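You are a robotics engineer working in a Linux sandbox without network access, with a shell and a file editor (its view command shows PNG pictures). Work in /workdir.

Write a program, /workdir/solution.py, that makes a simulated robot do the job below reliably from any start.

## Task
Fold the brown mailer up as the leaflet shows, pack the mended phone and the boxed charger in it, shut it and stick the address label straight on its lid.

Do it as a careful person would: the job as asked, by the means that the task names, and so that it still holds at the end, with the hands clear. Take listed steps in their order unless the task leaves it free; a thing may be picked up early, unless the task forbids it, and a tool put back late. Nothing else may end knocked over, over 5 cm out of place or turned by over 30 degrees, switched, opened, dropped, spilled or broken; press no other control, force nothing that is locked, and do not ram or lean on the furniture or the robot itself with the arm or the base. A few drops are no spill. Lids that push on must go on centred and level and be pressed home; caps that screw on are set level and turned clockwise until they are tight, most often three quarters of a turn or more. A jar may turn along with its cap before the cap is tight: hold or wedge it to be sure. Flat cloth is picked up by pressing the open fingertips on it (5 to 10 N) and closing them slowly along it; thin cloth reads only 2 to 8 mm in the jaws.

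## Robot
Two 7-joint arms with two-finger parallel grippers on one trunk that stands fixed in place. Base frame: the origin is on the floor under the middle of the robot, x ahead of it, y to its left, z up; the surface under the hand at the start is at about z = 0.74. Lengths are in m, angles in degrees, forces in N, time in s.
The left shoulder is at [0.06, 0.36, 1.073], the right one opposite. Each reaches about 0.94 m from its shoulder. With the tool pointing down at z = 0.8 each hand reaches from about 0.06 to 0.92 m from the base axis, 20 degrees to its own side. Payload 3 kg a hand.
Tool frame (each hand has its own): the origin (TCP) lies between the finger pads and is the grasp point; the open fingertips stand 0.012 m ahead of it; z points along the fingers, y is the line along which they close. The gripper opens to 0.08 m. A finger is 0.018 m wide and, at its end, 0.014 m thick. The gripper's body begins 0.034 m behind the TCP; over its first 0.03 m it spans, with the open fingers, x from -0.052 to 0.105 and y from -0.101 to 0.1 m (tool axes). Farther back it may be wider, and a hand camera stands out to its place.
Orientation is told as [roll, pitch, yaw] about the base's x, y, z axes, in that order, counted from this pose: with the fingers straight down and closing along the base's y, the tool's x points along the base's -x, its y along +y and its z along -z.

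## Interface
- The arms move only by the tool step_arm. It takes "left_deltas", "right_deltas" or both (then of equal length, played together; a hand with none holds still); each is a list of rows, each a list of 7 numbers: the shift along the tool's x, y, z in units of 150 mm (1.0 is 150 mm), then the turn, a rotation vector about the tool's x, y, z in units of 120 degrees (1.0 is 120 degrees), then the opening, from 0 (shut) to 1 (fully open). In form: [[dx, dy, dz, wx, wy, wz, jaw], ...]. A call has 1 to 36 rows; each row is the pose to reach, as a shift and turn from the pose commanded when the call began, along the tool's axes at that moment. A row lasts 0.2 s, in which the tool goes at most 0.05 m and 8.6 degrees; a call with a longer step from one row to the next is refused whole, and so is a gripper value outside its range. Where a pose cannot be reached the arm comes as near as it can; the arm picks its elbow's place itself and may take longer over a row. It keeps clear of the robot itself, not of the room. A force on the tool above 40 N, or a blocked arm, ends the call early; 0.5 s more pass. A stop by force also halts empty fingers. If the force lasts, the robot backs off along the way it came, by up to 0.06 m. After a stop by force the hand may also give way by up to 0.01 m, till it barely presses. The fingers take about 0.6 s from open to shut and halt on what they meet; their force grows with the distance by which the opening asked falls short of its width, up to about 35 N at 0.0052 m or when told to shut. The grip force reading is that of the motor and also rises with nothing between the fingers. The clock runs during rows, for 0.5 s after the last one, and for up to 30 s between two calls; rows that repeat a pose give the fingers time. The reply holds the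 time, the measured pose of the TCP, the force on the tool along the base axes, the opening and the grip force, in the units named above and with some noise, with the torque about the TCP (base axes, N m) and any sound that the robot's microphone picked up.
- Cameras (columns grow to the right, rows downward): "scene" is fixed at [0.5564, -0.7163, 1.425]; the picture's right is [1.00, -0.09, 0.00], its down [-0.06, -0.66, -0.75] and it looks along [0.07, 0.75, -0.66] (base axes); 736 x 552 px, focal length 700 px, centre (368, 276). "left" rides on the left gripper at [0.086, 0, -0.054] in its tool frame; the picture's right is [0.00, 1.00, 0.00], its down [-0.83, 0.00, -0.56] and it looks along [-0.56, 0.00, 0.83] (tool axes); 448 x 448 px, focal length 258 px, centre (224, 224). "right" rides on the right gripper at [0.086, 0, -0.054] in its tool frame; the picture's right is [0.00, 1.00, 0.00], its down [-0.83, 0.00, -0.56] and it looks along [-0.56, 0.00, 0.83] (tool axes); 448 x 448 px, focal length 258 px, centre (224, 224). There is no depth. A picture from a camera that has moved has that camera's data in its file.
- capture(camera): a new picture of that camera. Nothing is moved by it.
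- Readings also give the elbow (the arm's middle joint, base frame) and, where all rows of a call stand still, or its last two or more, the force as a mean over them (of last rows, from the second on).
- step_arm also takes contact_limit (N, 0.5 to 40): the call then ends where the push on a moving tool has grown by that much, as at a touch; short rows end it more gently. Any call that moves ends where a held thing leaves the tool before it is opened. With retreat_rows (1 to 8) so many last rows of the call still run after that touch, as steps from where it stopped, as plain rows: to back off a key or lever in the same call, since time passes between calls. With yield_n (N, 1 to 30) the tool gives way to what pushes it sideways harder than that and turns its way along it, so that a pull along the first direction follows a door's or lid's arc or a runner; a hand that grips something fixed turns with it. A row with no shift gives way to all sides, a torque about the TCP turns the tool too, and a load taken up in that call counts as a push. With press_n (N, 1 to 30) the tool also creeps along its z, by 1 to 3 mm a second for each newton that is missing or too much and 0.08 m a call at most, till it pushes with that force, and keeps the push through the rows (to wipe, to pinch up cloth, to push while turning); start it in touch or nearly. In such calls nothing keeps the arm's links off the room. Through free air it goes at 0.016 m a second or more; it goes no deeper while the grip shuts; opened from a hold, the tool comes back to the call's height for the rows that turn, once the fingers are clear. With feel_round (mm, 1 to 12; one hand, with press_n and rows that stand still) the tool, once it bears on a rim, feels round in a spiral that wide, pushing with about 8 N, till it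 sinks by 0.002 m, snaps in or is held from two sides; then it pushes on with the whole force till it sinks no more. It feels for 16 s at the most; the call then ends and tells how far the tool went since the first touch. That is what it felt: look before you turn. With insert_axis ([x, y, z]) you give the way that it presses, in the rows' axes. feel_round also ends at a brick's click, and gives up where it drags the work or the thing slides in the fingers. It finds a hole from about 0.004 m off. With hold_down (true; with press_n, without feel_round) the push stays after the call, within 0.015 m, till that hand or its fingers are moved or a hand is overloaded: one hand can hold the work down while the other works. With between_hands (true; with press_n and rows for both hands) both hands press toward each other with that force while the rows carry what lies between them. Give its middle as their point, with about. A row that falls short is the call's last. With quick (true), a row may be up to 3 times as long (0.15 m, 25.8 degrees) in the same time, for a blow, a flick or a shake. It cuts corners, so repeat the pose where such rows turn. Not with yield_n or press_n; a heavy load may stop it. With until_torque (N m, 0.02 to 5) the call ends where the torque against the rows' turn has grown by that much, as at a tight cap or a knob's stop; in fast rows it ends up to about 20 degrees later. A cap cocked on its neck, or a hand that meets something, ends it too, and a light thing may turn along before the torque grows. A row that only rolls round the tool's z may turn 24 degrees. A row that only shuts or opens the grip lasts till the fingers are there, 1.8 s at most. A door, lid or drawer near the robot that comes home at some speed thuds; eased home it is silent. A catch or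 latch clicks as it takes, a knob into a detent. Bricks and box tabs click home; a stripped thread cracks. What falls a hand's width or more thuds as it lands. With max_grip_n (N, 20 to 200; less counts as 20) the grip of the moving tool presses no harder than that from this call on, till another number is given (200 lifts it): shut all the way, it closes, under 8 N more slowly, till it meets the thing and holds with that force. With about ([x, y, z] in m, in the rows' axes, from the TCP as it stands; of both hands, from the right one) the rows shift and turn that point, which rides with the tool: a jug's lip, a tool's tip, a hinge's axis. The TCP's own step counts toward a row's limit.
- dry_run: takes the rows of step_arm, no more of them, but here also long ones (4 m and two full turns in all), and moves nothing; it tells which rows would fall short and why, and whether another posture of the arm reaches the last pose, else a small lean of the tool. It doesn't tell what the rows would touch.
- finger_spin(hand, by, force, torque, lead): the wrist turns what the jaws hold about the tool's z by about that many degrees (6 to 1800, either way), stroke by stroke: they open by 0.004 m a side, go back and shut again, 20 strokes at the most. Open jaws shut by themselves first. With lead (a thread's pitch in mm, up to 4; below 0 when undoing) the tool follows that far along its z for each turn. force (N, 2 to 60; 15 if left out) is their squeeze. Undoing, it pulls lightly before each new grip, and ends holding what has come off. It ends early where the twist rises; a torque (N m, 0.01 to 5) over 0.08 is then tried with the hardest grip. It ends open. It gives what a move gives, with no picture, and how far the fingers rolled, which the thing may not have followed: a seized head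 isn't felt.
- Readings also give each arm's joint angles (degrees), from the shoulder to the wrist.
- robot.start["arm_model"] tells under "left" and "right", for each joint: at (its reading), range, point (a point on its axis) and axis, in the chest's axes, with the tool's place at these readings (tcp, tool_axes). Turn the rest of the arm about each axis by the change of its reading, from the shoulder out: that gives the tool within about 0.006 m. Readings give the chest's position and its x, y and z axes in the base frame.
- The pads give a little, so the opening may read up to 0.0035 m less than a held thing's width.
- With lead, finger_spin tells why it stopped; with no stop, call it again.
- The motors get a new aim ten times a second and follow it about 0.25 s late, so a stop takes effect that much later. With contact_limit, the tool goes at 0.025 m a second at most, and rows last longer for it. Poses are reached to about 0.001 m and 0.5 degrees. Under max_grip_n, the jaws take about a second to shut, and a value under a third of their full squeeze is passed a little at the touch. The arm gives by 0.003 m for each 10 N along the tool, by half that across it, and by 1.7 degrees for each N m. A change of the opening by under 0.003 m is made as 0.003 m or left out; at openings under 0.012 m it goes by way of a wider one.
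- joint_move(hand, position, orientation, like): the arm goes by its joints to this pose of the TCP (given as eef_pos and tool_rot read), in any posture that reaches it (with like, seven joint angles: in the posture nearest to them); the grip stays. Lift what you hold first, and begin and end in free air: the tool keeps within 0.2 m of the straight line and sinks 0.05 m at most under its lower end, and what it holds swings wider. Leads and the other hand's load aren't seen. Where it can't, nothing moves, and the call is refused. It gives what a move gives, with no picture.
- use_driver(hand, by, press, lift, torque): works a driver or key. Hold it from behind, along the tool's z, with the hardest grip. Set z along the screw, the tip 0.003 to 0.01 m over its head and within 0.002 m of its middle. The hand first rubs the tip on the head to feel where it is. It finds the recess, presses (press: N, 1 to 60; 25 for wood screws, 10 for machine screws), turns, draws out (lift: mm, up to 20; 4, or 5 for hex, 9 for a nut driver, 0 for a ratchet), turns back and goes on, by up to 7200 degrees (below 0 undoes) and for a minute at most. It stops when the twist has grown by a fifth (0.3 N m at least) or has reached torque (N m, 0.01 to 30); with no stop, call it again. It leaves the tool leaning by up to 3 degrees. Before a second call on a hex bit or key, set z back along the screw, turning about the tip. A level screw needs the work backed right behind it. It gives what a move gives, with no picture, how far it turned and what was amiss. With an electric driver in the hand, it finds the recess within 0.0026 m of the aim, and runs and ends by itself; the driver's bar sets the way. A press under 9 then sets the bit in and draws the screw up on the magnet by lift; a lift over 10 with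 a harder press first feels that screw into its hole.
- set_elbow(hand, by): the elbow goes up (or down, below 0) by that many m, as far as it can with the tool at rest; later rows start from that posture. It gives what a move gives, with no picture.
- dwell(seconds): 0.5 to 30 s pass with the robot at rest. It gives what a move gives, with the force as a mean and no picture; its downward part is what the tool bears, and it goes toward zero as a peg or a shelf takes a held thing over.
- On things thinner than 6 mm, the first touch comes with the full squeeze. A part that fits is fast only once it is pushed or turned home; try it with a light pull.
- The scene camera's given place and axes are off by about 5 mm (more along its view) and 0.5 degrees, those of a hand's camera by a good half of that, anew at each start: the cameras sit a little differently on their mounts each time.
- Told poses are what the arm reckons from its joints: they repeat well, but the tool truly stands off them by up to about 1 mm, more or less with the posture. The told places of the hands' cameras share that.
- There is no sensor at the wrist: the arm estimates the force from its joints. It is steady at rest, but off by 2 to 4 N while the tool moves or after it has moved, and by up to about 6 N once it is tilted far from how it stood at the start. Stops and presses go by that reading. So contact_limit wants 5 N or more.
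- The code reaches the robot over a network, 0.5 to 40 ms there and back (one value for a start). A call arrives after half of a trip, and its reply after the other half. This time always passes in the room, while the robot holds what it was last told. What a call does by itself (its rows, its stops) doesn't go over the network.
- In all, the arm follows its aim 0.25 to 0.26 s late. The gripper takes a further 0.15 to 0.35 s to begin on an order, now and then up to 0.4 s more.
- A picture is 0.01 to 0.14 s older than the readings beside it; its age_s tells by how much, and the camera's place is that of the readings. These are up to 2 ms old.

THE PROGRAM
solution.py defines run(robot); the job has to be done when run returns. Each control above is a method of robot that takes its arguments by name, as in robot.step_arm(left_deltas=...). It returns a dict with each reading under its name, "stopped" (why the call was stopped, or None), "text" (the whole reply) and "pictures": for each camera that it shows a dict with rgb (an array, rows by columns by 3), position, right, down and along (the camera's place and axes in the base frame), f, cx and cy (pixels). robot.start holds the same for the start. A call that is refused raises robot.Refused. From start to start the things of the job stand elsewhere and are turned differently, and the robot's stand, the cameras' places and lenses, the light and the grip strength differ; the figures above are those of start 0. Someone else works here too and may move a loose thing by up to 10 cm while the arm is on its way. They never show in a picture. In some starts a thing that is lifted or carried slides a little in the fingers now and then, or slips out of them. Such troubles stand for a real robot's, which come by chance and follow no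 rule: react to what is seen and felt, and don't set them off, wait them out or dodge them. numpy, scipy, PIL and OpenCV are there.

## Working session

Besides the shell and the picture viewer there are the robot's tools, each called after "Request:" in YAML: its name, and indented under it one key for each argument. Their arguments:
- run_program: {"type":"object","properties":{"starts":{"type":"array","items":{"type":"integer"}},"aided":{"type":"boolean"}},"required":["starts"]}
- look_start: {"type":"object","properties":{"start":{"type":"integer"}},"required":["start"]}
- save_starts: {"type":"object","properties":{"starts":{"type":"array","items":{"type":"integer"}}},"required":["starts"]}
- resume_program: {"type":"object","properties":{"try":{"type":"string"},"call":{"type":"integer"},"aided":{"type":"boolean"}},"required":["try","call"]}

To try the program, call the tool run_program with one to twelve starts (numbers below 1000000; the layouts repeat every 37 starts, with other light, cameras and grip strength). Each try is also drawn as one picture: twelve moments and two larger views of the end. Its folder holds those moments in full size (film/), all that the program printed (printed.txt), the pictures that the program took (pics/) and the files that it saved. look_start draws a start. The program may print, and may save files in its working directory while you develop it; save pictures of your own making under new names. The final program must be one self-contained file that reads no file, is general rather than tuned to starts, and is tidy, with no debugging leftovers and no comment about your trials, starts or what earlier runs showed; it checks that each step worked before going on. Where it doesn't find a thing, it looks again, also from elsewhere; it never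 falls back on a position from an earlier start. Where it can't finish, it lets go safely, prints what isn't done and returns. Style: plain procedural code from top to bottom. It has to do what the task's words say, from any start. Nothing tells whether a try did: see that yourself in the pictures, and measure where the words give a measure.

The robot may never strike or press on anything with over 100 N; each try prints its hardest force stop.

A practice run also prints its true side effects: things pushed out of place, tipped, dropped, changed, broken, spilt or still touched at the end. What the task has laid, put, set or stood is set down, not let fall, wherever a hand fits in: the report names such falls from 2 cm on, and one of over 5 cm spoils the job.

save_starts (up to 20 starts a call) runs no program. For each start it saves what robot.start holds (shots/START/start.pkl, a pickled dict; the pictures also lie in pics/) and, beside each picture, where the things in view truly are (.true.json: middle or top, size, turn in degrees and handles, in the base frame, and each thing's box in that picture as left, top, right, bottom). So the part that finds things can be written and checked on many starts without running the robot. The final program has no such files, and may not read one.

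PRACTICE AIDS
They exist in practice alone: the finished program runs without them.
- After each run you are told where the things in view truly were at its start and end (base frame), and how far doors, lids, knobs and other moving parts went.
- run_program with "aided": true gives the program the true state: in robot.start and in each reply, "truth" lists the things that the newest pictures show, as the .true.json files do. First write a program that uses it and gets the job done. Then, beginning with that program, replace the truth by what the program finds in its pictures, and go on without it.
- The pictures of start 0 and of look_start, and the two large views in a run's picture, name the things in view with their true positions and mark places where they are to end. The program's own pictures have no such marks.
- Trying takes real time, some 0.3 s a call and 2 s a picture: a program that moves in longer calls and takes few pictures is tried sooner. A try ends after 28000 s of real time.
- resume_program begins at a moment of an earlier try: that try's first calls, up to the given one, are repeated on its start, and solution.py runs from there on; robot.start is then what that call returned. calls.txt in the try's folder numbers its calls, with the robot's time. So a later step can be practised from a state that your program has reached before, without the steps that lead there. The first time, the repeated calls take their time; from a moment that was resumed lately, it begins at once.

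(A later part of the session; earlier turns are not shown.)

```bash
cd /workdir && cat src/c_vision.py src/d_find.py
```

```text
# ---------------------------------------------------------------- pictures

def robot_solids():
    """Rough shapes of both hands and forearms in the base frame."""
    solids = []
    for hand in NAME:
        place, rotation = measured(hand)
        parts = [block((-32, 32), (-103, 103), (-36, -100)), block((-54, 0), (-20, 20), (-40, -80))]
        for side in NAME:
            inner = gap(hand) / 2
            parts.append(np.r_[block((-10, 10), side * (inner + vec(-1, 15)), (13, -7)),
                               block((-11, 11), side * (inner + vec(4, 26)), (-23, -36))])
        parts += [block((20, 110), (-20, 20), (-40, -100)), block((-60, 60), (-60, 90), (-100, -260))]
        solids += [part @ rotation.T + place for part in parts]
        bulk = block(*[(-70, 70)] * 3)
        solids.append(np.r_[bulk + place - 210 * rotation[:, 2], bulk + vec(*reading[NAME[hand] + '_elbow']) * 1000])
    return solids


def project(view, points, offset=None):
    """Pixels of points; offset is the camera's place on its mount, if not the known one."""
    offset = mount[view['hand']] if offset is None else offset
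    seen = ((points - view['position']) @ view['axes'] - offset[:3]) @ turn(offset[3:], 1)
    return view['centre'] + view['f'] * seen[..., :2] / np.maximum(seen[..., 2:], 10)


def cover(view, outlines):
    mask = np.zeros(view['logs'].shape[:2], np.uint8)
    for pixels in outlines:
        cv2.fillConvexPoly(mask, cv2.convexHull(np.int32(pixels * 16)), 1, shift=4)
    return mask


def sample(image, pixels, outside=0):
    spots = np.float32(pixels).reshape(-1, pixels.shape[-2], 2)
    values = [cv2.remap(image, spots[row:row + 30000], None, cv2.INTER_LINEAR, borderValue=outside)
              for row in range(0, len(spots), 30000)]
    return np.concatenate(values).reshape(pixels.shape[:-1] + image.shape[2:])


def make_view(hand, picture):
    view = dict(hand=hand, position=vec(*picture['position']) * 1000, f=picture['f'],
                centre=vec(picture['cx'], picture['cy']) - .5,
                axes=np.column_stack([picture['right'], picture['down'], picture['along']]),
                logs=np.log(cv2.GaussianBlur(np.float32(picture['rgb']), (0, 0), .8) + 6))
    solids = robot_solids()
    own = solids[:4] if hand == LEFT else solids[7:11]
    other = solids[7:] if hand == LEFT else solids[:7]
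    ahead = [solid for solid in own + other if ((solid - view['position']) @ view['axes'][:, 2] > 10).any()]
    view['hidden'] = cv2.dilate(cover(view, [project(view, solid) for solid in ahead]), np.ones((13, 13), np.uint8))
    return view


def look(hand):
    return make_view(hand, robot.capture(camera=NAME[hand])['pictures'][NAME[hand]])


BROWN, GREEN, BLUE = (1, -.3, -.7), (-1, 1.3, -.3), (-.7, -.3, 1)
BRIGHT, DARK = (0, 0, 1), (-.5, 0, 0)


def tint(view, colour):
    """How strongly each pixel has a colour. Ratios of the channels keep shadows out of it."""
    return view['logs'] @ np.float32(colour)


def edge_offsets(view, image, outlines, reach):
    """Find the picture's edges near the rim of a set of convex outlines.

    Gives for each sampled point of the rim: the two corners that it lies between, its share of the
    way, the outward normal, how far out the edge lies and how strong it is.
    """
    pixels, mask = np.concatenate(outlines), cover(view, outlines)
    points, first = [], 0
    for outline in outlines:
        hull = first + cv2.convexHull(np.float32(outline), returnPoints=False).ravel()
        for a, b in zip(hull, np.roll(hull, -1)):
            length = min(np.linalg.norm(pixels[b] - pixels[a]), 600)
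            points += [(a, b, step / length) for step in np.arange(3, length - 2, 4)]
        first += len(outline)
    a, b, share = vec(*points).reshape(-1, 3).T
    a, b = a.astype(int), b.astype(int)
    along = pixels[b] - pixels[a]
    normal = along[:, ::-1] * (1, -1) / np.linalg.norm(along, axis=1, keepdims=True)
    steps = np.arange(-reach - 2, reach + 2.1, .5)
    lines = (pixels[a] + share[:, None] * along)[:, None] + steps[:, None] * normal[:, None]
    keep = ~sample(mask, lines[:, (steps >= 2) & (steps <= 5)]).any(1) & ~sample(view['hidden'], lines, 1).any(1)
    profile = sample(image, lines)[keep]
    drop = (profile[:, :-6] + profile[:, 1:-5] + profile[:, 2:-4] - profile[:, 4:-2] - profile[:, 5:-1] - profile[:, 6:]) / 3
    best = np.argmax(drop[:, 1:-1] * (1 - .5 * (steps[4:-4] / reach) ** 2), 1) + 1
    before, peak, after = (drop[np.arange(len(best)), best + shift] for shift in (-1, 0, 1))
    offset = steps[best + 3] + np.clip(.25 * (after - before) / np.maximum(2 * peak - before - after, 1e-6), -.5, .5)
    return a[keep], b[keep], share[keep], normal[keep], offset, peak


def fit(views, colour, outlines_of, guess, spread, reaches=(10, 7, 5, 3, 3, 3)):
    """Adjust a model's values till its outline lies on the edges of the things of that colour.

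    outlines_of(values) gives the outlines in each view. Tells the values and the share of the rim that was found.
    """
    values, images = vec(*guess), [tint(view, colour) for view in views]
    for reach in reaches:
        outlines = outlines_of(values)
        nudged = [outlines_of(values + nudge) for nudge in np.eye(len(values)) * .05]
        slopes, offsets, strengths = [], [], []
        for index, view in enumerate(views):
            a, b, share, normal, offset, strength = edge_offsets(view, images[index], outlines[index], reach)
            moves = (np.stack([np.concatenate(other[index]) for other in nudged]) - np.concatenate(outlines[index])) / .05
            slopes.append(((moves[:, a] + share[:, None] * (moves[:, b] - moves[:, a])) * normal).sum(2).T)
            offsets.append(offset)
            strengths.append(strength)
        slopes, offsets, strengths = map(np.concatenate, (slopes, offsets, strengths))
        if len(offsets) < 12:
            return values, 0.
        trust, step = np.clip(strengths / .05 - .5, 0, 1), np.zeros(len(values))
        for _ in range(6):
            weights = .25 * trust / (1 + ((offsets - slopes @ step) / (reach / 4)) ** 2) ** 2
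            step = np.linalg.solve(slopes.T * weights @ slopes + np.diag(1 / vec(*spread) ** 2),
                                   slopes.T @ (weights * offsets) + (guess - values) / vec(*spread) ** 2)
        values += step
    return values, np.mean((trust > .3) & (abs(offsets - slopes @ step) < 1.5))


def search(views, marks, around, span, step, yaws):
    """The pose near a place at which a thing's marks show best, and how well they show.

    Each mark is (points of the thing, colour, weight). Points that no view shows count as nothing.
    """
    layers = []
    for points, colour, weight in marks:
        images = [tint(view, colour) for view in views]
        layers.append([np.dstack([np.clip(image - np.percentile(image[view['hidden'] == 0], 35), 0, .5), image * 0 + 1])
                       * np.float32(1 - view['hidden'])[..., None] for view, image in zip(views, images)])
    for _ in range(2):
        places = block(*[middle + np.arange(-(reach // step), reach // step + 1) * step for middle, reach in zip(around, span)], [0])
        scores = np.zeros((len(yaws), len(places)))
        for (points, _, weight), images in zip(marks, layers):
            for index, yaw in enumerate(yaws):
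                spots = places[:, None] + placed(points, (0, 0, yaw))
                sums = sum(sample(image, project(view, spots)) for view, image in zip(views, images))
                scores[index] += weight * (sums[..., 0] / np.maximum(sums[..., 1], 1)).mean(1)
        yaw, place = np.unravel_index(scores.argmax(), scores.shape)
        pose = vec(*places[place, :2], yaws[yaw])
        around, span, step = pose, (1.5 * step, 1.5 * step), step / 4
        yaws = pose[2] + (yaws[1] - yaws[0]) * np.linspace(-1, 1, 9)
    return pose, scores.max()


def best_cover(views, colour, solids_of, values, expected):
    """Of some values of a model, the one at which its solids cover the colour in the views best."""
    scores = -abs(values - expected) / 20
    for view in views:
        def covered(value):
            return cover(view, [project(view, solid) for solid in solids_of(value)])
        image, clear, mask = tint(view, colour), view['hidden'] == 0, covered(expected)
        ring = cv2.dilate(mask, np.ones((31, 31), np.uint8)) - mask
        if (mask * clear).any() and (ring * clear).any():
            inside, outside = np.percentile(image[clear & (mask > 0)], 35), np.median(image[clear & (ring > 0)])
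            image = np.clip(image - (inside + outside) / 2, -.1, .1) * clear
            scores += [(image * covered(value)).sum() for value in values]
    return float(values[scores.argmax()])


# ---------------------------------------------------------------- finding things

PHONE = dict(name='phone', size=(49, 116, 17), colour=GREEN, least=.2,
             marks=[(border(42, 106, 17), GREEN, 1), (border(84, 150), GREEN, -.5), (border(84, 150), BLUE, -1)])
CHARGER = dict(name='charger', size=(52, 74, 19), colour=BLUE, least=.42,
               marks=[(patch((-21, 21), (20, 33), 19), BLUE, 1), (patch((-21, 21), (-32, 10), 19), BLUE, .7),
                      (border(44, 66, 19), BRIGHT, .4), (border(80, 102), BLUE, -1), (border(80, 102), BRIGHT, -.3)])
LABEL = dict(name='label', size=(58, 76, 75), colour=BRIGHT, least=.72,
             marks=[(border(52, 70, 75), BRIGHT, 1), (patch((-50, 50), (46, 96), 75, 20), DARK, .5),
                    (block((-50, -36, 36, 50), (2, 15, 30), [75]), DARK, .5)])
MAT = dict(name='mat', least=.1, marks=[(border(158, 278, 12, 25), BLUE, 1), (border(194, 314, 0, 25), BLUE, -1)])
BENCH = (600, 0), (290, 540)


def find(views, thing, around, span):
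    """Pose of a thing that lies within a span of a place, or None."""
    pose, score = search(views, thing['marks'], around, span, 8, np.arange(0, 360, 15))
    if score < thing['least']:
        return None
    if 'size' not in thing:
        return pose
    width, length, height = thing['size']
    solid = block((-width / 2, width / 2), (-length / 2, length / 2), (height if thing is LABEL else 0, height))
    return fit(views, thing['colour'], lambda values: [[project(view, placed(solid, values))] for view in views],
               pose, (4, 4, 4), (4, 3, 3))[0]


def search_mailer(views, around, span, yaws):
    rng = np.random.default_rng(0)
    corners = [solid[rng.integers(len(solid), size=(int(np.ptp(solid, axis=0).sum() / 14), 3))] for solid in mailer_solids(bend)]
    points = np.concatenate(corners).mean(1)
    return search(views, [(points, BROWN, 1)], around, span, 16, yaws)[0]


def calibrate(views):
    """Find the flat mailer and, from the several views of it, how the cameras sit on their mounts."""
    def outlines(values):
        solids = [placed(solid, values) for solid in mailer_solids(bend)]
        return [[project(view, solid, values[3:9] if view['hand'] == LEFT else values[9:]) for solid in solids] for view in views]
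    values, found = fit(views, BROWN, outlines, np.r_[frame['pose'], np.zeros(12)], [30, 30, 10] + [3, 3, 3, .35, .35, .35] * 2)
    if found > .7:
        set_frame(values[:3])
        mount.update({LEFT: values[3:9], RIGHT: values[9:]})
    return found > .7


def fit_mailer(views, pose, angles):
    """The share of the mailer's rim that the views show, its pose and the angles of its panels."""
    loose = [panel for panel in angles if panel not in locked]
    def outlines(values):
        solids = [placed(solid, values) for solid in mailer_solids({**angles, **dict(zip(loose, values[3:]))})]
        return [[project(view, solid) for solid in solids] for view in views]
    values, found = fit(views, BROWN, outlines, [*pose, *map(angles.get, loose)], [10, 10, 5] + [5] * len(loose))
    return found, values[:3], {**angles, **dict(zip(loose, values[3:]))}


def search_bend(views, pose, angles, panel):
    def solids(angle):
        return [placed(solid, pose) for solid in mailer_solids({**angles, panel: angle})]
    lowest = -110 if panel == 'lid' else -45 if panel[0] == 'front ear' else 0
    return best_cover(views, BROWN, solids, np.arange(lowest, 131, 5), angles[panel])


def measure_mailer(views, changed=()):
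    """Bring the mailer's frame and angles up to date. Tells whether the views showed it well."""
    def starting_from(pose, angles):
        if changed:
            pose = fit_mailer(views, pose, angles)[1]
            for panel in changed:
                angles = {**angles, panel: search_bend(views, pose, angles, panel)}
        return fit_mailer(views, pose, angles)
    pose = frame['pose']
    results = [starting_from(pose, bend)]
    if results[0][0] < .7:
        results.append(starting_from(search_mailer(views, pose, (128, 128), pose[2] + np.arange(-50, 51, 10)), bend))
        if 'back wall' in bend and 'back wall' not in locked:
            results += [starting_from(pose, {**bend, 'base': tipped, 'back wall': tipped}) for tipped in (20, 30, 40, 50)]
    found, pose, angles = max(results, key=lambda result: result[0])
    if found > .55:
        set_frame(pose)
        bend.update(angles)
    return found > .55


# ---------------------------------------------------------------- room on the table

CELL, CORNER = 4, vec(200, -640)
GRID = np.dstack(np.meshgrid(CORNER[0] + CELL * np.arange(210), CORNER[1] + CELL * np.arange(320), [TABLE], indexing='ij'))


def shade(solids):
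    """The cells of the table under some convex solids."""
    mask = np.zeros(GRID.shape[:2], np.uint8)
    for solid in solids:
        cv2.fillConvexPoly(mask, cv2.convexHull(np.int32((solid[:, 1::-1] - CORNER[::-1]) / CELL * 16)), 1, shift=4)
    return mask


def distance_from(mask):
    """For each cell, how far it lies outside of the masked ones."""
    return CELL * (cv2.distanceTransform(1 - mask, cv2.DIST_L2, 5) - cv2.distanceTransform(mask, cv2.DIST_L2, 5))


def crowding(distances, points, places, yaw, margin):
    """For each place of a thing, how badly its points intrude on the margin round obstacles."""
    spots = np.asarray(places, float)[:, None, :2] + placed(points, (0, 0, yaw))[:, :2]
    return (np.maximum(margin - sample(distances, (spots - CORNER)[..., ::-1] / CELL, -99), 0) ** 2).sum(1)


def body(thing, pose, margin=0):
    width, length, height = thing['size']
    return placed(block((-width / 2 - margin, width / 2 + margin), (-length / 2 - margin, length / 2 + margin), (0, height)), pose)


def map_table(views, mat):
    """Note the table's front edge, and the cells taken by the mat, the feeder and the stands at the back."""
    feeder = placed(block((-62, 62), (-18, 106), (0, 75)), places_of['label'])
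    low = [] if mat is None else [placed(block((-85, 85), (-145, 145), (0, 14)), mat)]
    known = [feeder, *low, *[body(thing, places_of[thing['name']]) for thing in (PHONE, CHARGER, LABEL)]]
    known += [placed(solid, frame['pose']) for solid in mailer_solids(bend)]
    lines = seen = rim = 0
    for view in views:
        pixels = project(view, GRID)
        unclear = view['hidden'] | cv2.dilate(cover(view, [project(view, solid) for solid in known]), np.ones((13, 13), np.uint8))
        clear = sample(unclear, pixels, 1) == 0
        sharp = abs(cv2.GaussianBlur(view['logs'], (0, 0), 1) - cv2.GaussianBlur(view['logs'], (0, 0), 2.5)).max(2)
        lines += clear * cv2.dilate(np.uint8(sample(sharp, pixels) > .03), np.ones((3, 3), np.uint8))
        seen += clear
        brown = sample(tint(view, BROWN), pixels)
        rim += (clear * np.clip(2 * brown - np.roll(brown, 3, 0) - np.roll(brown, -3, 0), -.2, .2)).sum(1)
    edge = rim[:100].argmax()
    lines[:edge + 80] = 0
    _, labels, stats, _ = cv2.connectedComponentsWithStats(np.uint8(lines > seen / 2))
    stands = np.uint8((labels > 0) & (stats[:, 2:4].max(1) > 10)[labels])
    room.update(edge=GRID[edge, 0, 0] - 6, tall=np.maximum.accumulate(stands) | shade([feeder]), low=shade(low))


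def rims(*rectangles):
    """Points on the rims of rectangles (left, right, front, back)."""
    return np.concatenate([border(x1 - x0, y1 - y0, 0, 20) + ((x0 + x1) / 2, (y0 + y1) / 2, 0) for x0, x1, y0, y1 in rectangles])


# what the flat mailer and the hands sweep while it is folded: near the table, and below the feeder's top
LOW_SWEEP = [(-242, 242, -56, 56), (-260, -190, -165, -56), (-140, 140, -145, -56), (-172, 172, 56, 107),
             (-128, 128, 107, 190), (-75, 75, 190, 252)]
HIGH_SWEEP = [(-264, 264, -160, 120), (264, 344, -20, 20), (-344, -264, -75, -35), (-215, 215, 120, 205)]
PIVOT = vec(0, 45, 0)


def plan_work_pose():
    """Where the mailer, with its front to the robot, has room to be folded and is within easy reach."""
    floor, tall = distance_from(room['low'] | room['tall']), distance_from(room['tall'])
    places, options = block(np.arange(490, 700, 5), np.arange(-160, 161, 5)), []
    for yaw in range(-106, -73, 4):
        support = places[:, 0] + placed([(30, -138, 0)], (0, 0, yaw))[0, 0] - room['edge']
        costs = (crowding(floor, rims(*LOW_SWEEP), places, yaw, 20) + crowding(tall, rims(*HIGH_SWEEP), places, yaw, 20)
                 + 30 * np.minimum(support, 0) ** 2 + (yaw + 90) ** 2 + (places[:, 0] - 490) / 2 + (places[:, 1] + 20) ** 2 / 100)
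        options.append((costs.min(), *places[costs.argmin()], yaw))
    return vec(*min(options)[1:])


def first_ear_sweep(side, camera):
    """Where the hands come down to fold a back ear: near the table, and below the feeder's top."""
    reach = sorted((73 + 110 * sin(camera), 73 - 55 * sin(camera)))
    return [rims(*rectangles) * (side, 1, 1) for rectangles in (
        [(130, 175, 60, 86), (-245, -120, -48, 48)],
        [(-50, 260, 40, 106), (30, 180, *reach), (-245, -160, -22, 22), (-170, -90, -104, 104)])]


def plan_first_ear():
    """The hand, the back ear and the bearing of the hand's camera that suit the mailer as it lies."""
    floor, tall = distance_from(room['low'] | room['tall']), distance_from(room['tall'])
    place, yaw, options = [frame['pose']], frame['pose'][2], []
    for hand, side, camera in itertools.product(NAME, NAME, (-90, 90)):
        low, high = first_ear_sweep(side, camera)
        ear, pinned = world((side * 150, 73, 0)), world((-side * 128, 0, 0))
        cost = crowding(floor, low, place, yaw, 8)[0] + crowding(tall, high, place, yaw, 12)[0]
        cost += 30 * sum(min(point[0] - room['edge'] - margin, 0) ** 2 for point, margin in ((ear, 5), (pinned, 33 * abs(sin(yaw - 90)))))
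        cost += max(150 - hand * (pinned[1] - ear[1]), 0) ** 2 / 50 + abs(outward(hand, yaw + camera) + 30)
        options.append((cost + 10 * (hand == LEFT), hand, side, camera))
    return min(options)[1:]


def slide_poses(start, goal):
    """Poses of the mailer on its way: first shifted, then turned about its middle."""
    begin, end, swing = placed(PIVOT, start), placed(PIVOT, goal), wrap(goal[2] - start[2])
    middle = end - vec(min(abs(swing) / 4, 15), 0, 0)
    way = [(begin + share * (middle - begin), start[2]) for share in np.linspace(0, 1, 5)]
    way += [(middle, start[2] + share * swing) for share in np.linspace(0, 1, 2 + int(abs(swing) / 10))[1:]] + [(end, start[2] + swing)]
    return [vec(*(pivot - spin(yaw) @ PIVOT)[:2], yaw) for pivot, yaw in way]


def grip_bearing(yaw):
    """Bearing of the left hand's camera when it holds a thing across its width."""
    return wrap(yaw - 45, 180) + 135


def needed_cells():
    """The cells that must be clear of loose things for the mailer to be brought to its place and folded."""
    solids = [placed(solid, pose) for pose in slide_poses(frame['pose'], room['goal']) for solid in mailer_solids({})]
    solids += [placed(rims(rectangle), room['goal']) for rectangle in LOW_SWEEP]
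    return shade(solids + [placed(block(plan_first_ear()[1] * vec(130, 175), (60, 86), [0]), frame['pose'])])


def plan_parking(thing):
    """A pose of the thing that is out of the way and where the left hand can take it again: its own, if that will do."""
    (width, length, _), pose = thing['size'], places_of[thing['name']]
    others = [body(other, places_of[other['name']]) for other in (PHONE, CHARGER) if other is not thing]
    taken = np.maximum.accumulate(room['low'], 1) | room['tall'] | shade(others)
    around, beside = distance_from(taken | needed_cells()), distance_from(taken)
    above = distance_from(room['tall'] | shade([placed(block((-110, 110), (-55, 170), [0]), room['goal'])]))
    def costs(places, bearing):
        outline, hand = rims((-length / 2, length / 2, -width / 2, width / 2)), rims((-52, 104, -20, 20), (-28, 28, -100, 100))
        front = places[:, 0] + placed(outline, (0, 0, bearing))[:, 0].min() - room['edge']
        reach = np.hypot(places[:, 0] - 60, places[:, 1] - 360)
        return (crowding(around, outline, places, bearing, 12) + crowding(beside, rims((-9, 9, -46, 46)), places, bearing, 4)
                + crowding(above, hand, places, bearing, 0) + 9 * np.minimum(front - 5, 0) ** 2 + np.maximum(abs(reach - 565) - 220, 0) ** 2)
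    bearing = grip_bearing(pose[2])
    places, options = block(np.arange(330, 900, 6), np.arange(0, 460, 6)), []
    for to in range(50, 225, 10):
        total = costs(places, to) + np.linalg.norm(places - pose[:2], axis=1) / 20 + abs(to - bearing) / 20
        options.append((total.min(), *places[total.argmin()], pose[2] + to - bearing))
    return pose if costs(vec(pose), bearing)[0] < 1.3 * min(options)[0] + 40 else vec(*min(options)[1:])
```

```bash
cd /workdir && cat src/e_look.py src/h_run.py; cat mk.py ed.py pr.sh lg.py
```

```text
# ---------------------------------------------------------------- looking

def point_camera(hand, eye, target, bearing, height=160):
    """Bring a hand's camera to the eye, with the target above the open fingers; bearing: of the camera from the hand."""
    along = (target - eye) / np.linalg.norm(target - eye)
    right = np.cross(along, vec(cos(bearing), sin(bearing), 0))
    right /= np.linalg.norm(right)
    rotation = np.column_stack([np.cross(right, along), right, along]) @ turn((0, 1, 0), 20)
    travel(hand, (eye - rotation @ vec(86, 0, -54), rotation, 80), height)


def overlook(hand, ahead=0, out=0):
    point_camera(hand, vec(590 + ahead, -(385 + out) * hand, 1190), vec(590 + ahead, -(305 + out) * hand, TABLE), -90 * hand, 240)


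def overview(*shift):
    for hand in NAME:
        overlook(hand, *shift)
    return [look(hand) for hand in NAME]


def locate(*things):
    """Search the whole table for things."""
    for shift in ((0, 0), (90, 0), (-60, 120), (60, -60)):
        views = overview(*shift)
        found = {thing['name']: find(views, thing, *BENCH) for thing in things}
        places_of.update({name: pose for name, pose in found.items() if pose is not None})
        things = [thing for thing in things if found[thing['name']] is None]
        if not things:
            return
    raise Trouble(f'the {things[0]["name"]} is nowhere to be seen')


def watch(hand, height=160, eye=(-90, 215, 340), target=(-15, 95, 20), bearing=-122):
    """Turn a hand's camera on the mailer from the hand's own side."""
    middle, side = world((0, 30, 0)), vec(1, -hand, 1)
    point_camera(hand, middle + side * eye, middle + side * target, hand * bearing, height)


def inspect(changed=(), height=160):
    """Take both hands off the mailer and measure it."""
    for hand in NAME:
        rise(hand, height)
    for hand in NAME:
        watch(hand, height)
    views = [look(hand) for hand in NAME]
    if not measure_mailer(views, changed):
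        views = overview()
        check(measure_mailer(views, changed), 'the mailer is not seen')
        for hand in NAME:
            watch(hand)
    return views


def verify(expected, within=15, height=160):
    """Check that panels have come to rest at about these angles."""
    bend.update(expected)
    inspect(expected, height)
    for panel, angle in expected.items():
        check(abs(bend[panel] - angle) < within, f'{panel} rests at {bend[panel]:.0f} degrees')


def confirm(hand):
    """Check with a watching hand that the mailer still lies where the other hand has just taken hold of it."""
    before = frame['pose']
    measure_mailer([look(hand)])
    check(np.all(abs(frame['pose'] - before) < (8, 8, 5)), 'the mailer has moved')


def survey():
    """Find all things, calibrate the cameras on the flat mailer, and choose where to fold it."""
    mount.update({hand: np.zeros(6) for hand in NAME})
    overlook(LEFT, out=130)
    aside = look(LEFT)
    views = overview()
    set_frame(search_mailer(views, (600, 0), (260, 360), np.arange(0, 360, 10)))
    set_frame(fit_mailer(views, frame['pose'], {})[1])
    for hand in NAME:
        watch(hand, eye=(-110, 130, 320), target=(0, 90, 0), bearing=-175)
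        views.append(look(hand))
        watch(hand)
        views.append(look(hand))
    check(calibrate(views), 'the flat mailer is not seen')
    locate(PHONE, CHARGER, LABEL)
    map_table(views + [aside], find([aside, views[0]], MAT, *BENCH))
    room['goal'] = plan_work_pose()


# ---------------------------------------------------------------- the phone and the charger

def holding_thing(thing, pose, bite, lift=0, opening=0):
    """The left hand's pose when its fingertips reach that far down the sides of a thing."""
    return vec(*pose[:2], TABLE + thing['size'][2] - bite + 12 + lift), spin(grip_bearing(pose[2]) - 180) @ DOWN, opening


def check_hold(thing):
    check(abs(gap(LEFT) - thing['size'][0]) < 4, f'the {thing["name"]} is not in the fingers')


def take(thing, bite):
    """Look at a thing from close by, and lift it across its width with the left hand."""
    name, opening = thing['name'], thing['size'][0] + 15
    for _ in range(4):
        expected = places_of[name]
        travel(LEFT, holding_thing(thing, expected, bite, 70, 80), 200)
        pose = find([look(LEFT)], thing, expected, (40, 40))
        if pose is None:
            locate(thing)
            continue
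        places_of[name] = pose
        if np.linalg.norm(pose[:2] - expected[:2]) < 12 and abs(wrap(pose[2] - expected[2], 180)) < 10:
            break
    else:
        raise Trouble(f'the {name} is not where it seemed to be')
    pose = vec(*pose[:2], expected[2] + wrap(pose[2] - expected[2], 180))
    rotation = spin(pose[2] - expected[2]) @ aim[LEFT][1]
    grip = holding_thing(thing, pose, bite)[0], rotation, opening
    go(LEFT, raised(grip, 45), raised(grip, 22), STAY, STAY, step=20)
    check(not go(LEFT, grip, step=4, contact_limit=10), f'a finger met something beside the {name}')
    jaws(LEFT, 0)
    check_hold(thing)
    go(LEFT, raised(aim[LEFT], 30), step=15)
    look(LEFT)
    check_hold(thing)


def set_down(thing, drop, opening):
    """Lower the held thing by about that much till it rests, and let go of it."""
    check_hold(thing)
    go(LEFT, raised(aim[LEFT], 14 - drop), step=8)
    short = 14 - touch_down(LEFT, 22, 5)
    jaws(LEFT, opening)
    go(LEFT, raised(aim[LEFT], 100), step=15)
    return short


def park(thing):
    """Move a thing out of the mailer's way."""
    take(thing, 9)
    to = plan_parking(thing)
    place, rotation, _ = holding_thing(thing, to, 9, 30)
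    middle = (aim[LEFT][0] + place) / 2
    go(LEFT, (middle, None, 0), (middle, rotation, 0), (place, rotation, 0), STAY, step=20)
    places_of[thing['name']] = to
    set_down(thing, 30, thing['size'][0] + 12)


def clear_the_way():
    for _ in range(4):
        in_the_way = [thing for thing in (PHONE, CHARGER) if np.any(plan_parking(thing) != places_of[thing['name']])]
        if not in_the_way:
            return
        overlook(RIGHT)
        for thing in in_the_way:
            park(thing)
        locate(PHONE, CHARGER)
        inspect()


def pack(thing, camera, bite, floor, opening):
    """Carry a thing low over the table to the box and set it down on what lies that high in it."""
    overlook(RIGHT)
    take(thing, bite)
    tip = thing['size'][2] - bite
    beside = at(LEFT, (215, -8, 30 + tip), camera)
    go(LEFT, (beside[0], None, 0), beside, step=25)
    measure_mailer([look(RIGHT)])
    check_hold(thing)
    go(LEFT, at(LEFT, (185, -8, 74 + tip), camera), at(LEFT, (0, -8, 74 + tip), camera), at(LEFT, (0, 0, 74 + tip), camera), STAY, step=25)
    places_of[thing['name']] = vec(*frame['pose'][:2], frame['pose'][2] + 90 + camera)
    short = set_down(thing, 74 - floor, opening)
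    views = inspect(height=240)
    check(abs(short) < 6, f'the {thing["name"]} does not lie flat in the box')


# ---------------------------------------------------------------- the job

def withdraw():
    """Set down or let go of whatever the hands hold, and lift them gently off the work."""
    for hand in (RIGHT, LEFT):
        aim[hand] = (*measured(hand), aim[hand][2])
        try:
            if aim[hand][2] == 0 and gap(hand) > 40:
                go(hand, raised(aim[hand], TABLE + 18 - aim[hand][0][2]), step=5, contact_limit=5)
            if aim[hand][2] < gap(hand) - 1:
                jaws(hand, min(80, gap(hand) + 15))
            go(hand, raised(aim[hand], 45), step=4)
            rise(hand, 200)
        except Trouble as trouble:
            print(f'The {NAME[hand]} hand did not come clear: {trouble}')


def achieve(what, step, *arguments):
    """Do a step, and do it again from a fresh look if it goes wrong."""
    for attempt in range(4):
        try:
            if attempt and frame:
                inspect([panel for panel in bend if panel not in locked], 240)
            return step(*arguments)
        except Trouble as trouble:
            print(f'Could not {what}: {trouble}')
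            withdraw()
    raise Trouble(what)


def run(the_robot):
    global robot
    robot = the_robot
    reading.update(robot.start)
    for hand in NAME:
        aim[hand] = (*measured(hand), min(80, gap(hand)))
    steps = [('find the things', survey),
             ('make room', clear_the_way),
             ('fold the first back ear', fold_first_ear),
             ('slide the mailer to its place', slide_mailer),
             ('fold the second back ear', fold_second_ear),
             ('lift the front wall', kink_front_wall),
             ('fold the front wall', fold_front_wall),
             ('fold the right front ear', fold_front_ear, RIGHT),
             ('fold the left front ear', fold_front_ear, LEFT),
             ('raise the back wall', raise_back_wall)]
    for side in (RIGHT, LEFT):
        steps += [(f'fold the {NAME[side]} inner wall', fold_inner_wall, side),
                  (f'raise the {NAME[side]} outer wall', raise_outer_wall, side),
                  (f'lock the {NAME[side]} side', lock_side, side)]
    steps += [('fold the left wing', fold_wing, LEFT),
              ('fold the right wing', fold_wing, RIGHT),
              ('crease the tuck flap', bend_lid_back),
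              ('pack the charger', pack, CHARGER, -90, 7, 3, 66),
              ('pack the phone', pack, PHONE, 0, 8, 22, 56),
              ('stand the lid up', stand_lid_up),
              ('shut the lid', shut_lid),
              ('stick the label on', stick_label),
              ('press the label down', press_label)]
    for index, step in enumerate(steps):
        try:
            achieve(*step)
        except Trouble:
            print('Not done:', ', '.join(what for what, *_ in steps[index:]))
            return
    print('The mailer is folded, packed, shut and labelled.')
#!/usr/bin/env python3
"""mk.py final | mk.py "dict(opts)" [run step]: builds solution.py (with the practice overlay unless final)"""
import sys,glob,pickle,base64,zlib,py_compile
s=''.join(open(f).read() for f in sorted(glob.glob('/workdir/src/*.py')))
if sys.argv[1]!='final':
    o=eval(sys.argv[1])
    if len(sys.argv)>2:
        d=glob.glob(f'/workdir/runs/{sys.argv[2]}*')[0]; n,z=pickle.load(open(d+'/log.pkl','rb'))[0][int(sys.argv[3])]
        o.update(first=int(sys.argv[3]),call=n,state=base64.b64encode(zlib.compress(z)).decode()); print('resume',d.split('/')[-1],n)
    s+=f'\n\nOPT = {o!r}\n'+open('/workdir/dev/over.py').read()+''.join(open('/workdir/dev/'+f).read() for f in o.get('extra','').split())
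open('/workdir/solution.py','w').write(s); py_compile.compile('/workdir/solution.py',doraise=True)
def sub(f,a,b):
    s=open(f).read(); assert s.count(a)==1,(f,a,s.count(a)); open(f,'w').write(s.replace(a,b))
def cut(f,a,b,new):
    s=open(f).read(); assert s.count(a)==1,(f,a,s.count(a)); i=s.index(a); j=s.index(b,i+1) if b else len(s); open(f,'w').write(s[:i]+new+s[j:])
A,B,C,D,E,F,G,H=['/workdir/src/'+n+'.py' for n in 'a_base b_motion c_vision d_find e_look f_fold g_lid h_run'.split()]; O='/workdir/dev/over.py'
#!/bin/bash
# pr.sh run start [first step] [last step]: compact log
python3 - "$@" <<'P'
import sys,glob,re
a=sys.argv[1:]; lo=int(a[2]) if len(a)>2 else 0; hi=int(a[3]) if len(a)>3 else 99
for d in sorted(glob.glob(f'/workdir/runs/{a[0]}_start{a[1]}')):
    out=d.split('/')[-1]; on=lo==0
    for l in open(d+'/full.txt').read().split('\n'):
        m=re.match(r'(\d+)@(\d+)',l)
        if m: on=lo<=int(m[1])<=hi; l='|'+m[0]
        if on: out+=' '+re.sub(' +',' ',l.strip().split(' (the readings')[0].replace('REFUSED joint_move','REF').replace(' it found no way there; nothing moved',''))[:120]
    print(out)
P
#!/usr/bin/env python3
"""lg.py run start from to : calls in the mailer's frame"""
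import sys,glob,pickle,numpy as np
d=glob.glob(f'/workdir/runs/{sys.argv[1]}_start{sys.argv[2]}')[0]
S,L,C=pickle.load(open(d+'/log.pkl','rb'))
a,b=int(sys.argv[3]),int(sys.argv[4]); hands=sys.argv[5] if len(sys.argv)>5 else 'lr'
fr=[l['frame'] for l in L if l['n']<=a+12 and l['frame'] is not None][-1]
c,s=np.cos(np.radians(fr[2])),np.sin(np.radians(fr[2])); A=np.array([[c,-s,0],[s,c,0],[0,0,1]]); O=np.array([fr[0],fr[1],740])
I=lambda v:','.join(f'{x:.0f}' for x in v)
print('frame',fr.round(1))
for n,k,r in C:
    if a<=n<=b: print(n,k[:5],f"{r['clock']:.0f}",*[f"{h[0]}[{I((np.array(r[h+'_eef_pos'])*1000-O)@A)}] F[{I(np.array(r[h+'_wrist_force'])@A)}] g{r[h+'_finger_gap']*1000:.0f}" for h in('left','right') if h[0] in hands],(r['stopped'] or '')[:30])
```

```bash
cd /workdir && cat src/f_fold.py src/g_lid.py
```

```text
# ---------------------------------------------------------------- folding the tray

def pin(hand, pose, newtons=22):
    """Press the fingertips on the mailer and keep them there."""
    travel(hand, raised(pose, 6))
    touch_down(hand, 14, 8)
    hold_down(hand, newtons)
    confirm(-hand)


def pin_side(hand, side, x=128, lean=15):
    pin(hand, at(side, (x, 0, 3), 0, (lean, 0), (9, 0), 72))


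def pin_wall_top(side, y=-30, lean=20):
    pin(side, at(side, (88, y, 62), -90, (lean, -90), (9, 46.5), 80), 22)


def feel_table(hand, pusher, out):
    """Bring a fingertip down just short of the table, and tell that height."""
    travel(hand, pusher(out, 8))
    floor = 8.6 - touch_down(hand, 14)
    check(abs(floor) < 3.5, 'something lies beside the mailer')
    go(hand, pusher(out, floor))
    return floor


def kink(hand, pusher, length, floor, bite=3):
    """Break the crease of a flat panel by the friction of a fingertip on its free edge.

    pusher(out, z) is the hand's pose with the fingertip that far out from the crease and at that height.
    """
    go(hand, pusher(length + 6, floor))
    go(hand, pusher(length - bite, floor), step=3)
    go(hand, *[pusher((length - bite) * cos(a), floor + (length - bite) * sin(a)) for a in range(6, 61, 6)])
    go(hand, pusher(length + 12, length * .8), pusher(length + 12, floor + 14), step=15)


def stand_up(hand, panel, pusher, length, run_up=9):
    floor = feel_table(hand, pusher, length + run_up)
    if bend.get(panel, 0) < 18:
        kink(hand, pusher, length, floor)
    go(hand, pusher(length + 8, floor + 4),
       *[pusher(length * cos(a) + 1.5 * sin(a), floor + max(4, length * sin(a) - 14)) for a in range(18, 91, 6)], step=15)


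def fold_back_ear(hand, side, camera=-90):
    """Fold a back ear flat, so that it springs back to upright."""
    def pusher(out, z):
        return at(side, (87.5 + out, 73, z), camera, finger=(0, -13 * sin(camera)))
    pin_side(-hand, -side)
    stand_up(hand, ('back ear', side), pusher, 47.5)
    go(hand, *[pusher(37 * cos(a), 3 + 37 * sin(a)) for a in range(110, 151, 10)], pusher(-45.5, 14), pusher(-47.5, 6))
    go(hand, pusher(-37, 30), pusher(-12, 60), pusher(12, 70))
    verify({('back ear', side): 88}, 14)


def fold_first_ear():
    clear_the_way()
    hand, room['handle'], camera = plan_first_ear()
    fold_back_ear(hand, room['handle'], camera)


def fold_second_ear():
    fold_back_ear(-room['handle'], -room['handle'])


def slide_mailer():
    """Drag the mailer by its upright ear to where it is to be folded."""
    for _ in range(4):
        start = frame['pose']
        if np.linalg.norm(start[:2] - room['goal'][:2]) < 5 and abs(wrap(start[2] - room['goal'][2])) < 2.5:
            return
        clear_the_way()
        poses = [pose for pose in slide_poses(start, room['goal']) if abs(pose[2] - start[2]) < 115]
        hand = LEFT if np.mean([placed((room['handle'] * 87.5, 76, 0), pose)[1] for pose in poses]) > 0 else RIGHT
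        camera = min((-90, 90), key=lambda camera: abs(outward(hand, (start[2] + poses[-1][2]) / 2 + camera) + 15))
        overlook(-hand)
        travel(hand, at(room['handle'], (87.5, 76, 16), camera, opening=40))
        jaws(hand, 0)
        check(gap(hand) > 1, 'the ear is not in the fingers')
        way = []
        for pose in poses:
            set_frame(pose)
            way.append(at(room['handle'], (87.5, 76, 18), camera))
        go(hand, *way, raised(way[-1], -2), step=20, swing=6)
        let_go(hand, 30)
        inspect()
    raise Trouble('the mailer does not slide to its place')


def before_front_wall(out, z):
    return at(RIGHT, (30, -51.5 - out, z), 0, finger=(0, -13))


def kink_front_wall():
    pin(LEFT, at(LEFT, (38, 55, 3), 0, (22, 0), (9, 0), 80), 25)
    kink(RIGHT, before_front_wall, 58, feel_table(RIGHT, before_front_wall, 67), bite=4)
    verify({'front wall': 35}, 20)


def fold_front_wall():
    """Press the front wall over as far as it goes, so that it springs back to upright."""
    def on_wall(angle, radius, drop=0):
        return before_front_wall(radius * cos(angle) + 1.5 * sin(angle), 1.5 + radius * sin(angle) - 1.5 * cos(angle) - drop)
    pin(LEFT, at(LEFT, (44, 120, 3), 0, (22, 0), (9, 0), 80), 22)
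    travel(RIGHT, on_wall(18, 70, 12))
    go(RIGHT, *[on_wall(a, 56, 10) for a in range(25, 91, 5)], *[on_wall(a, 53, (a - 95) / 15) for a in range(95, 141, 5)])
    level = aim[RIGHT][0][2]
    go(RIGHT, *[raised(on_wall(a, 53), level - on_wall(a, 53)[0][2]) for a in np.linspace(140, 160, 14)], *[STAY] * 20,
       press_n=30, hold_down=True)
    go(RIGHT, *[on_wall(a, 50) for a in range(140, 59, -10)])
    bend.update({('front ear', side): -38 for side in NAME})
    verify({'front wall': 94}, 14)


def fold_front_ear(side):
    """Sweep a front ear round and squeeze it against the front wall, while the other hand grips that wall."""
    def finger_at(x, y, opening=80, z=27):
        return at(side, (x, y, z), 0, finger=(0, -opening / 2 - 6.5), opening=opening)
    def around(angle):
        return finger_at(87.5 + 35 * cos(angle), -56 + 35 * sin(angle), np.interp(angle, (-40, 20), (10, 56)), np.interp(angle, (-45, 20), (21, 27)))
    travel(-side, at(-side, (58, -55, 38), 0, (12, -30), opening=50))
    jaws(-side, 0)
    check(gap(-side) > 1, 'the front wall is not in the fingers')
    hold_down(-side, 20)
    bend['front wall'] = 84
    confirm(side)
    travel(side, around(-85))
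    go(side, *[around(a) for a in range(-75, 116, 10)], *[finger_at(73, -24, opening) for opening in (48, 40, 30, 30)])
    go(side, *[finger_at(x, opening - 52.5, opening) for x, opening in ((68, 26), (63, 21), (59, 16), (57, 12), (56, 8), *[(56, 6)] * 4)])
    go(side, *[finger_at(56, opening - 56, opening) for opening in (14, 24, 36, 50, 60, 60)], raised(finger_at(56, 4, 60), 60))
    let_go(-side)
    verify({('front ear', side): 96}, 18)


def raise_back_wall():
    """Swing the back wall up by its left ear."""
    def holding(angle, opening=0):
        point = (87.5, 51.5 + 33 * (cos(angle) - sin(angle)), 1.5 + 33 * (cos(angle) + sin(angle)))
        return at(LEFT, point, -90, (min(angle - 25, 25), -90), opening=opening, back=-9)
    start = bend.get('back wall', 0)
    pin_side(RIGHT, RIGHT, 140, 22)
    travel(LEFT, holding(start, 30))
    jaws(LEFT, 0)
    check(gap(LEFT) > 1, 'the ear is not in the fingers')
    go(LEFT, *[holding(a) for a in np.linspace(start, 86, 20)], *[STAY] * 15)
    go(LEFT, *[holding(a) for a in range(80, 44, -5)])
    let_go(LEFT, 24)
    verify({'back wall': 46}, 12, 200)


def on_back_ear(angle, press=0):
    """The left hand's pose with its inner fingertip on the slanted edge of the left back ear, the back wall at that angle."""
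    out, up = 37 - .56 * press, 45.6 - .83 * press
    point = (87.5, 51.5 + up * cos(angle) - out * sin(angle), 1.5 + up * sin(angle) + out * cos(angle))
    return at(LEFT, point, -90, (np.interp(angle, (0, 90), (12, 28)), -90), (9, 46.5), 80)


def hold_back_wall():
    """Bear on the left back ear and follow it round till the back wall stands."""
    angle = bend['back wall']
    travel(LEFT, on_back_ear(angle, -10))
    touch_down(LEFT, 25, 5)
    offset = aim[LEFT][0][2] - on_back_ear(angle)[0][2]
    go(LEFT, *[raised(on_back_ear(a), offset) for a in np.linspace(angle, 95, 16)], press_n=15, insert_axis=downward(LEFT))
    hold_down(LEFT, 18)


def beside_box(side, x, z, lean=0):
    """Pose that pushes a side panel inward. The left hand leans forward, clear of the lid, which is upright by then."""
    if side == RIGHT:
        return at(side, (x, 0, z), 0, (lean, 0), (-9, 0), 70)
    return at(side, (x, -41, z), 0, (np.hypot(lean, 20), np.degrees(np.arctan2(-20, lean))), (-9, 13))


def pin_opposite(side):
    if side == RIGHT:
        pin_side(LEFT, LEFT)
    else:
        pin_wall_top(RIGHT)


def fold_inner_wall(side):
    """Fold an inner wall flat on its outer wall, so that it springs back to upright."""
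    def pusher(out, z, lean=0):
        return beside_box(side, 155.6 + out, z, lean)
    pin_opposite(side)
    stand_up(side, ('inner wall', side), pusher, 56)
    go(side, *[pusher(42 * cos(a), 3 + 42 * sin(a), (a - 90) / 3.5) for a in range(100, 161, 10)], pusher(-35.6, 18, 21))
    touch_down(side, 10, 8)
    hold_down(side, 30)
    reading.update(robot.dwell(seconds=3))
    bend['wall top', side] = 10
    verify({('inner wall', side): 95}, 22)


def raise_outer_wall(side):
    def pusher(out, z):
        return beside_box(side, 91 + out, z)
    pin_opposite(side)
    stand_up(side, ('outer wall', side), pusher, 66, run_up=48)
    go(side, *[STAY] * 8)
    go(side, pusher(59, 40), pusher(84, 40), step=10)
    verify({('outer wall', side): 50}, 20)


def roll_side(side, y=-12):
    """Stand the outer wall up with one finger and turn the inner wall down over the ears with the other."""
    def clamp(x, z, lean, opening):
        return at(side, (x, y, z), -90, (lean, 0), (0, -opening / 2), opening)
    def on_inner(angle, height):
        crease = vec(np.interp(angle, (235, 270), (90, 84.5)), np.interp(angle, (235, 270), (66, 62)))
        span = vec(93, height) - crease - 35 * vec(cos(angle), sin(angle)) - 1.5 * vec(sin(angle), -cos(angle))
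        return clamp(93, height, np.degrees(np.arctan2(-span[1], span[0])), np.hypot(*span))
    travel(side, clamp(162, 62, 35, 80))
    go(side, clamp(140, 28, 35, 80), clamp(120, 36, 35, 80), clamp(93, 45, 35, 80), step=8)
    go(side, *[clamp(93, 45, 35, opening) for opening in (70, 60, 52, 52)], *[on_inner(*p) for p in np.linspace((185, 45), (230, 35), 10)])
    if side == RIGHT:
        go(LEFT, *[STAY] * 8, press_n=7, insert_axis=downward(LEFT))
        go(LEFT, (aim[LEFT][0] + frame['axes'] @ vec(0, 45.6, 37) * np.radians(5), None, None), STAY, step=1)
    go(side, *[on_inner(*p) for p in np.linspace((230, 35), (268, 27), 9)], at(side, (88, y, 27), -90, opening=7), STAY)
    jaws(side, 11)
    go(side, raised(aim[side], -7))


def press_tab_home(side):
    """Squeeze the double wall and bear down on it till its tab clicks into the slot."""
    for opening, newtons in ((11, 20), (0, 10), (10, 30)) * 3:
        go(side, *[(None, None, opening)] * 10, press_n=newtons, hold_down=True)
        if 'click' in reading['text']:
            return True
    return False


def square_front_wall():
    """Set the front wall just short of upright, where its ears let the side walls pass."""
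    pin_side(LEFT, LEFT)
    travel(RIGHT, at(RIGHT, (50, -52.6, 38), 0, (12, -10), opening=40))
    jaws(RIGHT, 0)
    let_go(RIGHT)
    bend['front wall'] = 88
    watch(RIGHT)


def lock_side(side):
    if side == RIGHT:
        square_front_wall()
        hold_back_wall()
        bend['back wall'] = 92
        confirm(RIGHT)
    else:
        pin_wall_top(RIGHT)
    roll_side(side)
    clicked = press_tab_home(side)
    let_go(side, 30)
    check(clicked, 'the tab did not click')
    fixed = {'front wall': 89, 'back wall': 89, **{(panel, side): 90 for panel in ('front ear', 'back ear', 'outer wall', 'wall top', 'inner wall')}}
    bend.update(fixed, lid=bend.get('lid', 0))
    locked.update(fixed)
    inspect()


# ---------------------------------------------------------------- the lid

def on_lid(angle, along, out=0, x=0):
    """Point that far along the lid from its crease and that far off its inner face. The angle is 0 upright, 90 shut."""
    return vec(x, 52.4 - along * sin(angle) - out * cos(angle), 59.5 + along * cos(angle) - out * sin(angle))


def grip_flap(side, holding):
    """Slide the fingers over a flap and shut them. holding(opening, back) is the hand's pose."""
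    travel(side, holding(36, 35), 240)
    go(side, holding(36, 0), step=10)
    jaws(side, 0)
    check(gap(side) > 1, 'the flap is not in the fingers')


def roll_wing(side):
    def holding(angle, opening=0, back=0):
        return at(side, on_lid(bend['lid'], 63, 32 * sin(angle), 79.5 + 32 * cos(angle)), -angle, (25, -angle), opening=opening, back=back)
    start = bend.get(('wing', side), 0)
    grip_flap(side, lambda *fingers: holding(start, *fingers))
    go(side, *[holding(a) for a in np.linspace(start, 112, 15)], *[STAY] * 10)
    go(side, *[holding(a) for a in range(104, 59, -8)])
    jaws(side, 24)
    go(side, holding(64, 24, 50))


def squeeze_wing(side):
    """Slide the open fingers over the wing's crease from the side and shut them on wing and lid."""
    def astride(x, opening):
        return at(side, on_lid(bend['lid'], 59, opening / 3 - .5, x), 0, (70, 0), opening=opening)
    travel(side, astride(130, 36), 240)
    go(side, astride(64, 36), astride(64, 24), STAY, STAY, astride(53, 22), *[astride(53, opening) for opening in (16, 11, 7, 5)], *[STAY] * 8, step=7)
    go(side, *[astride(53, opening) for opening in (12, 22, 32, 32)], astride(125, 32), step=10)


def fold_wing(side):
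    """Fold a wing flat on the lid, so that it springs back to square."""
    pin_wall_top(-side)
    if bend.get(('wing', side), 0) < 50:
        roll_wing(side)
    squeeze_wing(side)
    verify({('wing', side): 95}, 10, 240)


def holding_tuck(lid, lean, opening=0, back=0):
    """The right hand's pose on the tuck flap, which leans that far towards the robot."""
    return at(RIGHT, on_lid(lid, 99.7, x=25) + 26 * vec(0, -sin(lean), cos(lean)), 0, (lean, -90), opening=opening, back=back)


def swing_lid(far, rest):
    """Take the lid by its tuck flap to (angle of the lid, lean of the flap), and let go of it where it will rest."""
    start = bend['lid'], bend['lid'] + bend.get('tuck', 0)
    grip_flap(RIGHT, lambda *fingers: holding_tuck(*start, *fingers))
    go(RIGHT, *[holding_tuck(*angles) for angles in np.linspace(start, far, 22)], *[STAY] * 14)
    go(RIGHT, *[holding_tuck(*angles) for angles in np.linspace(far, rest, 8)])
    jaws(RIGHT, 36)
    go(RIGHT, holding_tuck(*rest, 36, 50))


def bend_lid_back():
    """Crease the tuck flap, and with that bend the lid back out of the way."""
    pin_wall_top(LEFT)
    swing_lid((-106, 20), (-62, 10))
    verify({'lid': -62, 'tuck': 70}, 16, 240)


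def stand_lid_up():
    pin_wall_top(LEFT, -44, 25)
    swing_lid((18, 73), (4, 68))
    verify({'lid': 3, 'tuck': 66}, 14, 240)


def shut_lid():
    """Draw the lid forward, clamp the tuck flap under it, steer that behind the front wall and press the lid home."""
    def on_top(angle):
        return on_lid(angle, np.interp(angle, (0, 52), (84, 68)), -1.5, 40)
    def holding(angle, lean=0, opening=80):
        return at(RIGHT, on_top(angle), 0, (lean, -90), (0, -opening / 2), opening)
    def clamp(angle, tuck):
        span = on_top(angle) - on_lid(angle, 99.7 + 30 * cos(tuck) + 1.5 * sin(tuck), 30 * sin(tuck) - 1.5 * cos(tuck), 40)
        return holding(angle, np.degrees(np.arctan2(span[2], span[1])), np.linalg.norm(span))
    pin(LEFT, at(LEFT, (92.5, 0, 61), 0, (40, 0), opening=60), 18)
    start = min(bend['lid'], 52) - 7
    travel(RIGHT, holding(start), 240)
    go(RIGHT, *[holding(a) for a in np.linspace(start, 52, 16)])
    go(RIGHT, *[clamp(52, tuck) for tuck in range(55, 121, 5)], *[STAY] * 3)
    go(RIGHT, *[clamp(a, 120) for a in range(54, 65, 2)], *[holding(*p) for p in np.linspace((64, 28, 40), (72, 8, 80), 10)])
    go(RIGHT, *[holding(a, 8) for a in (74, 77, 80, 83, 86, 87, 88, 89, 90, 91)], *[STAY] * 25)
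    go(RIGHT, raised(aim[RIGHT], 60), step=10)
    bend['tuck'] = 90
    verify({'lid': 90}, 4, 200)


# ---------------------------------------------------------------- the label

def holding_label(pose, y, z, opening=0, tilt=55):
    """The right hand's pose at a point of the label's middle line, the label lying at that pose."""
    rotation = spin(pose[2]) @ turn((1, 0, 0), tilt) @ spin(-180) @ DOWN @ turn((0, 1, 0), room['slant'])
    return placed((0, y, z), pose) - 12 * rotation[:, 2], rotation, opening


def take_label():
    """Pinch the label's free end and peel it off the feeder."""
    middle = placed((0, 10, 75), places_of['label'])
    point_camera(RIGHT, middle + vec(0, -25, 210), middle, -90)
    pose = find([look(RIGHT)], LABEL, places_of['label'], (40, 40))
    if pose is None:
        locate(LABEL)
        raise Trouble('the feeder has moved')
    places_of['label'] = pose
    for room['slant'] in (0, -20, 20, -40, 40):
        if cross(RIGHT, *holding_label(pose, -58, 150)[:2]):
            break
    else:
        raise Trouble('the label is out of reach')
    bite = 15 - 9 * abs(sin(room['slant']))
    go(RIGHT, holding_label(pose, -58, 150, 26), *[holding_label(pose, -58, z, 26) for z in (100, 85, 77.5)])
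    go(RIGHT, holding_label(pose, bite - 38, 77.5, 26), holding_label(pose, bite - 38, 79.5, 26), step=8)
    jaws(RIGHT, 0)
    go(RIGHT, holding_label(pose, bite - 22, 131), step=4)
    look(RIGHT)


def lay_label():
    """Lay the label on the lid from its far end on, hold it there and draw the fingers out."""
    def holding(laid, opening=0, by=(0, 0, 0)):
        point = vec(0, 36 - laid - (62 - laid) * sin(55), 62 + (62 - laid) * cos(55)) + by
        return holding_label(vec(*world((22 + point[0], 0, 0))[:2], frame['pose'][2]), *point[1:], opening)
    travel(RIGHT, holding(0, 0, (0, 2, 14)), 190)
    confirm(LEFT)
    go(RIGHT, holding(0, 0, (0, 1, 3)), holding(5), holding(38), step=2)
    travel(LEFT, at(LEFT, (-22, 25, 72), 60, (35, 60), (9, 0)), 190)
    touch_down(LEFT, 22, 6)
    hold_down(LEFT, 10)
    go(RIGHT, holding(38, 8, (0, 0, 2)), STAY, STAY)
    go(RIGHT, holding(38, 8, (0, -12, 1)), holding(38, 8, (0, -35, 1)), step=2)
    go(RIGHT, holding(38, 8, (60, -45, 80)))


def stick_label():
    take_label()
    lay_label()
    inspect(height=190)


def press_label():
    overlook(LEFT)
    travel(RIGHT, at(RIGHT, (22, 28, 76), 0))
    for y in (28, 9, -10, -28):
        go(RIGHT, at(RIGHT, (22, y, 78), 0), at(RIGHT, (22, y, 70), 0), step=8)
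        touch_down(RIGHT, 14, 6)
        go(RIGHT, *[STAY] * 5, press_n=10)
        go(RIGHT, raised(aim[RIGHT], 20), step=8)
        aim[RIGHT] = (*measured(RIGHT), 0)
    inspect()
```

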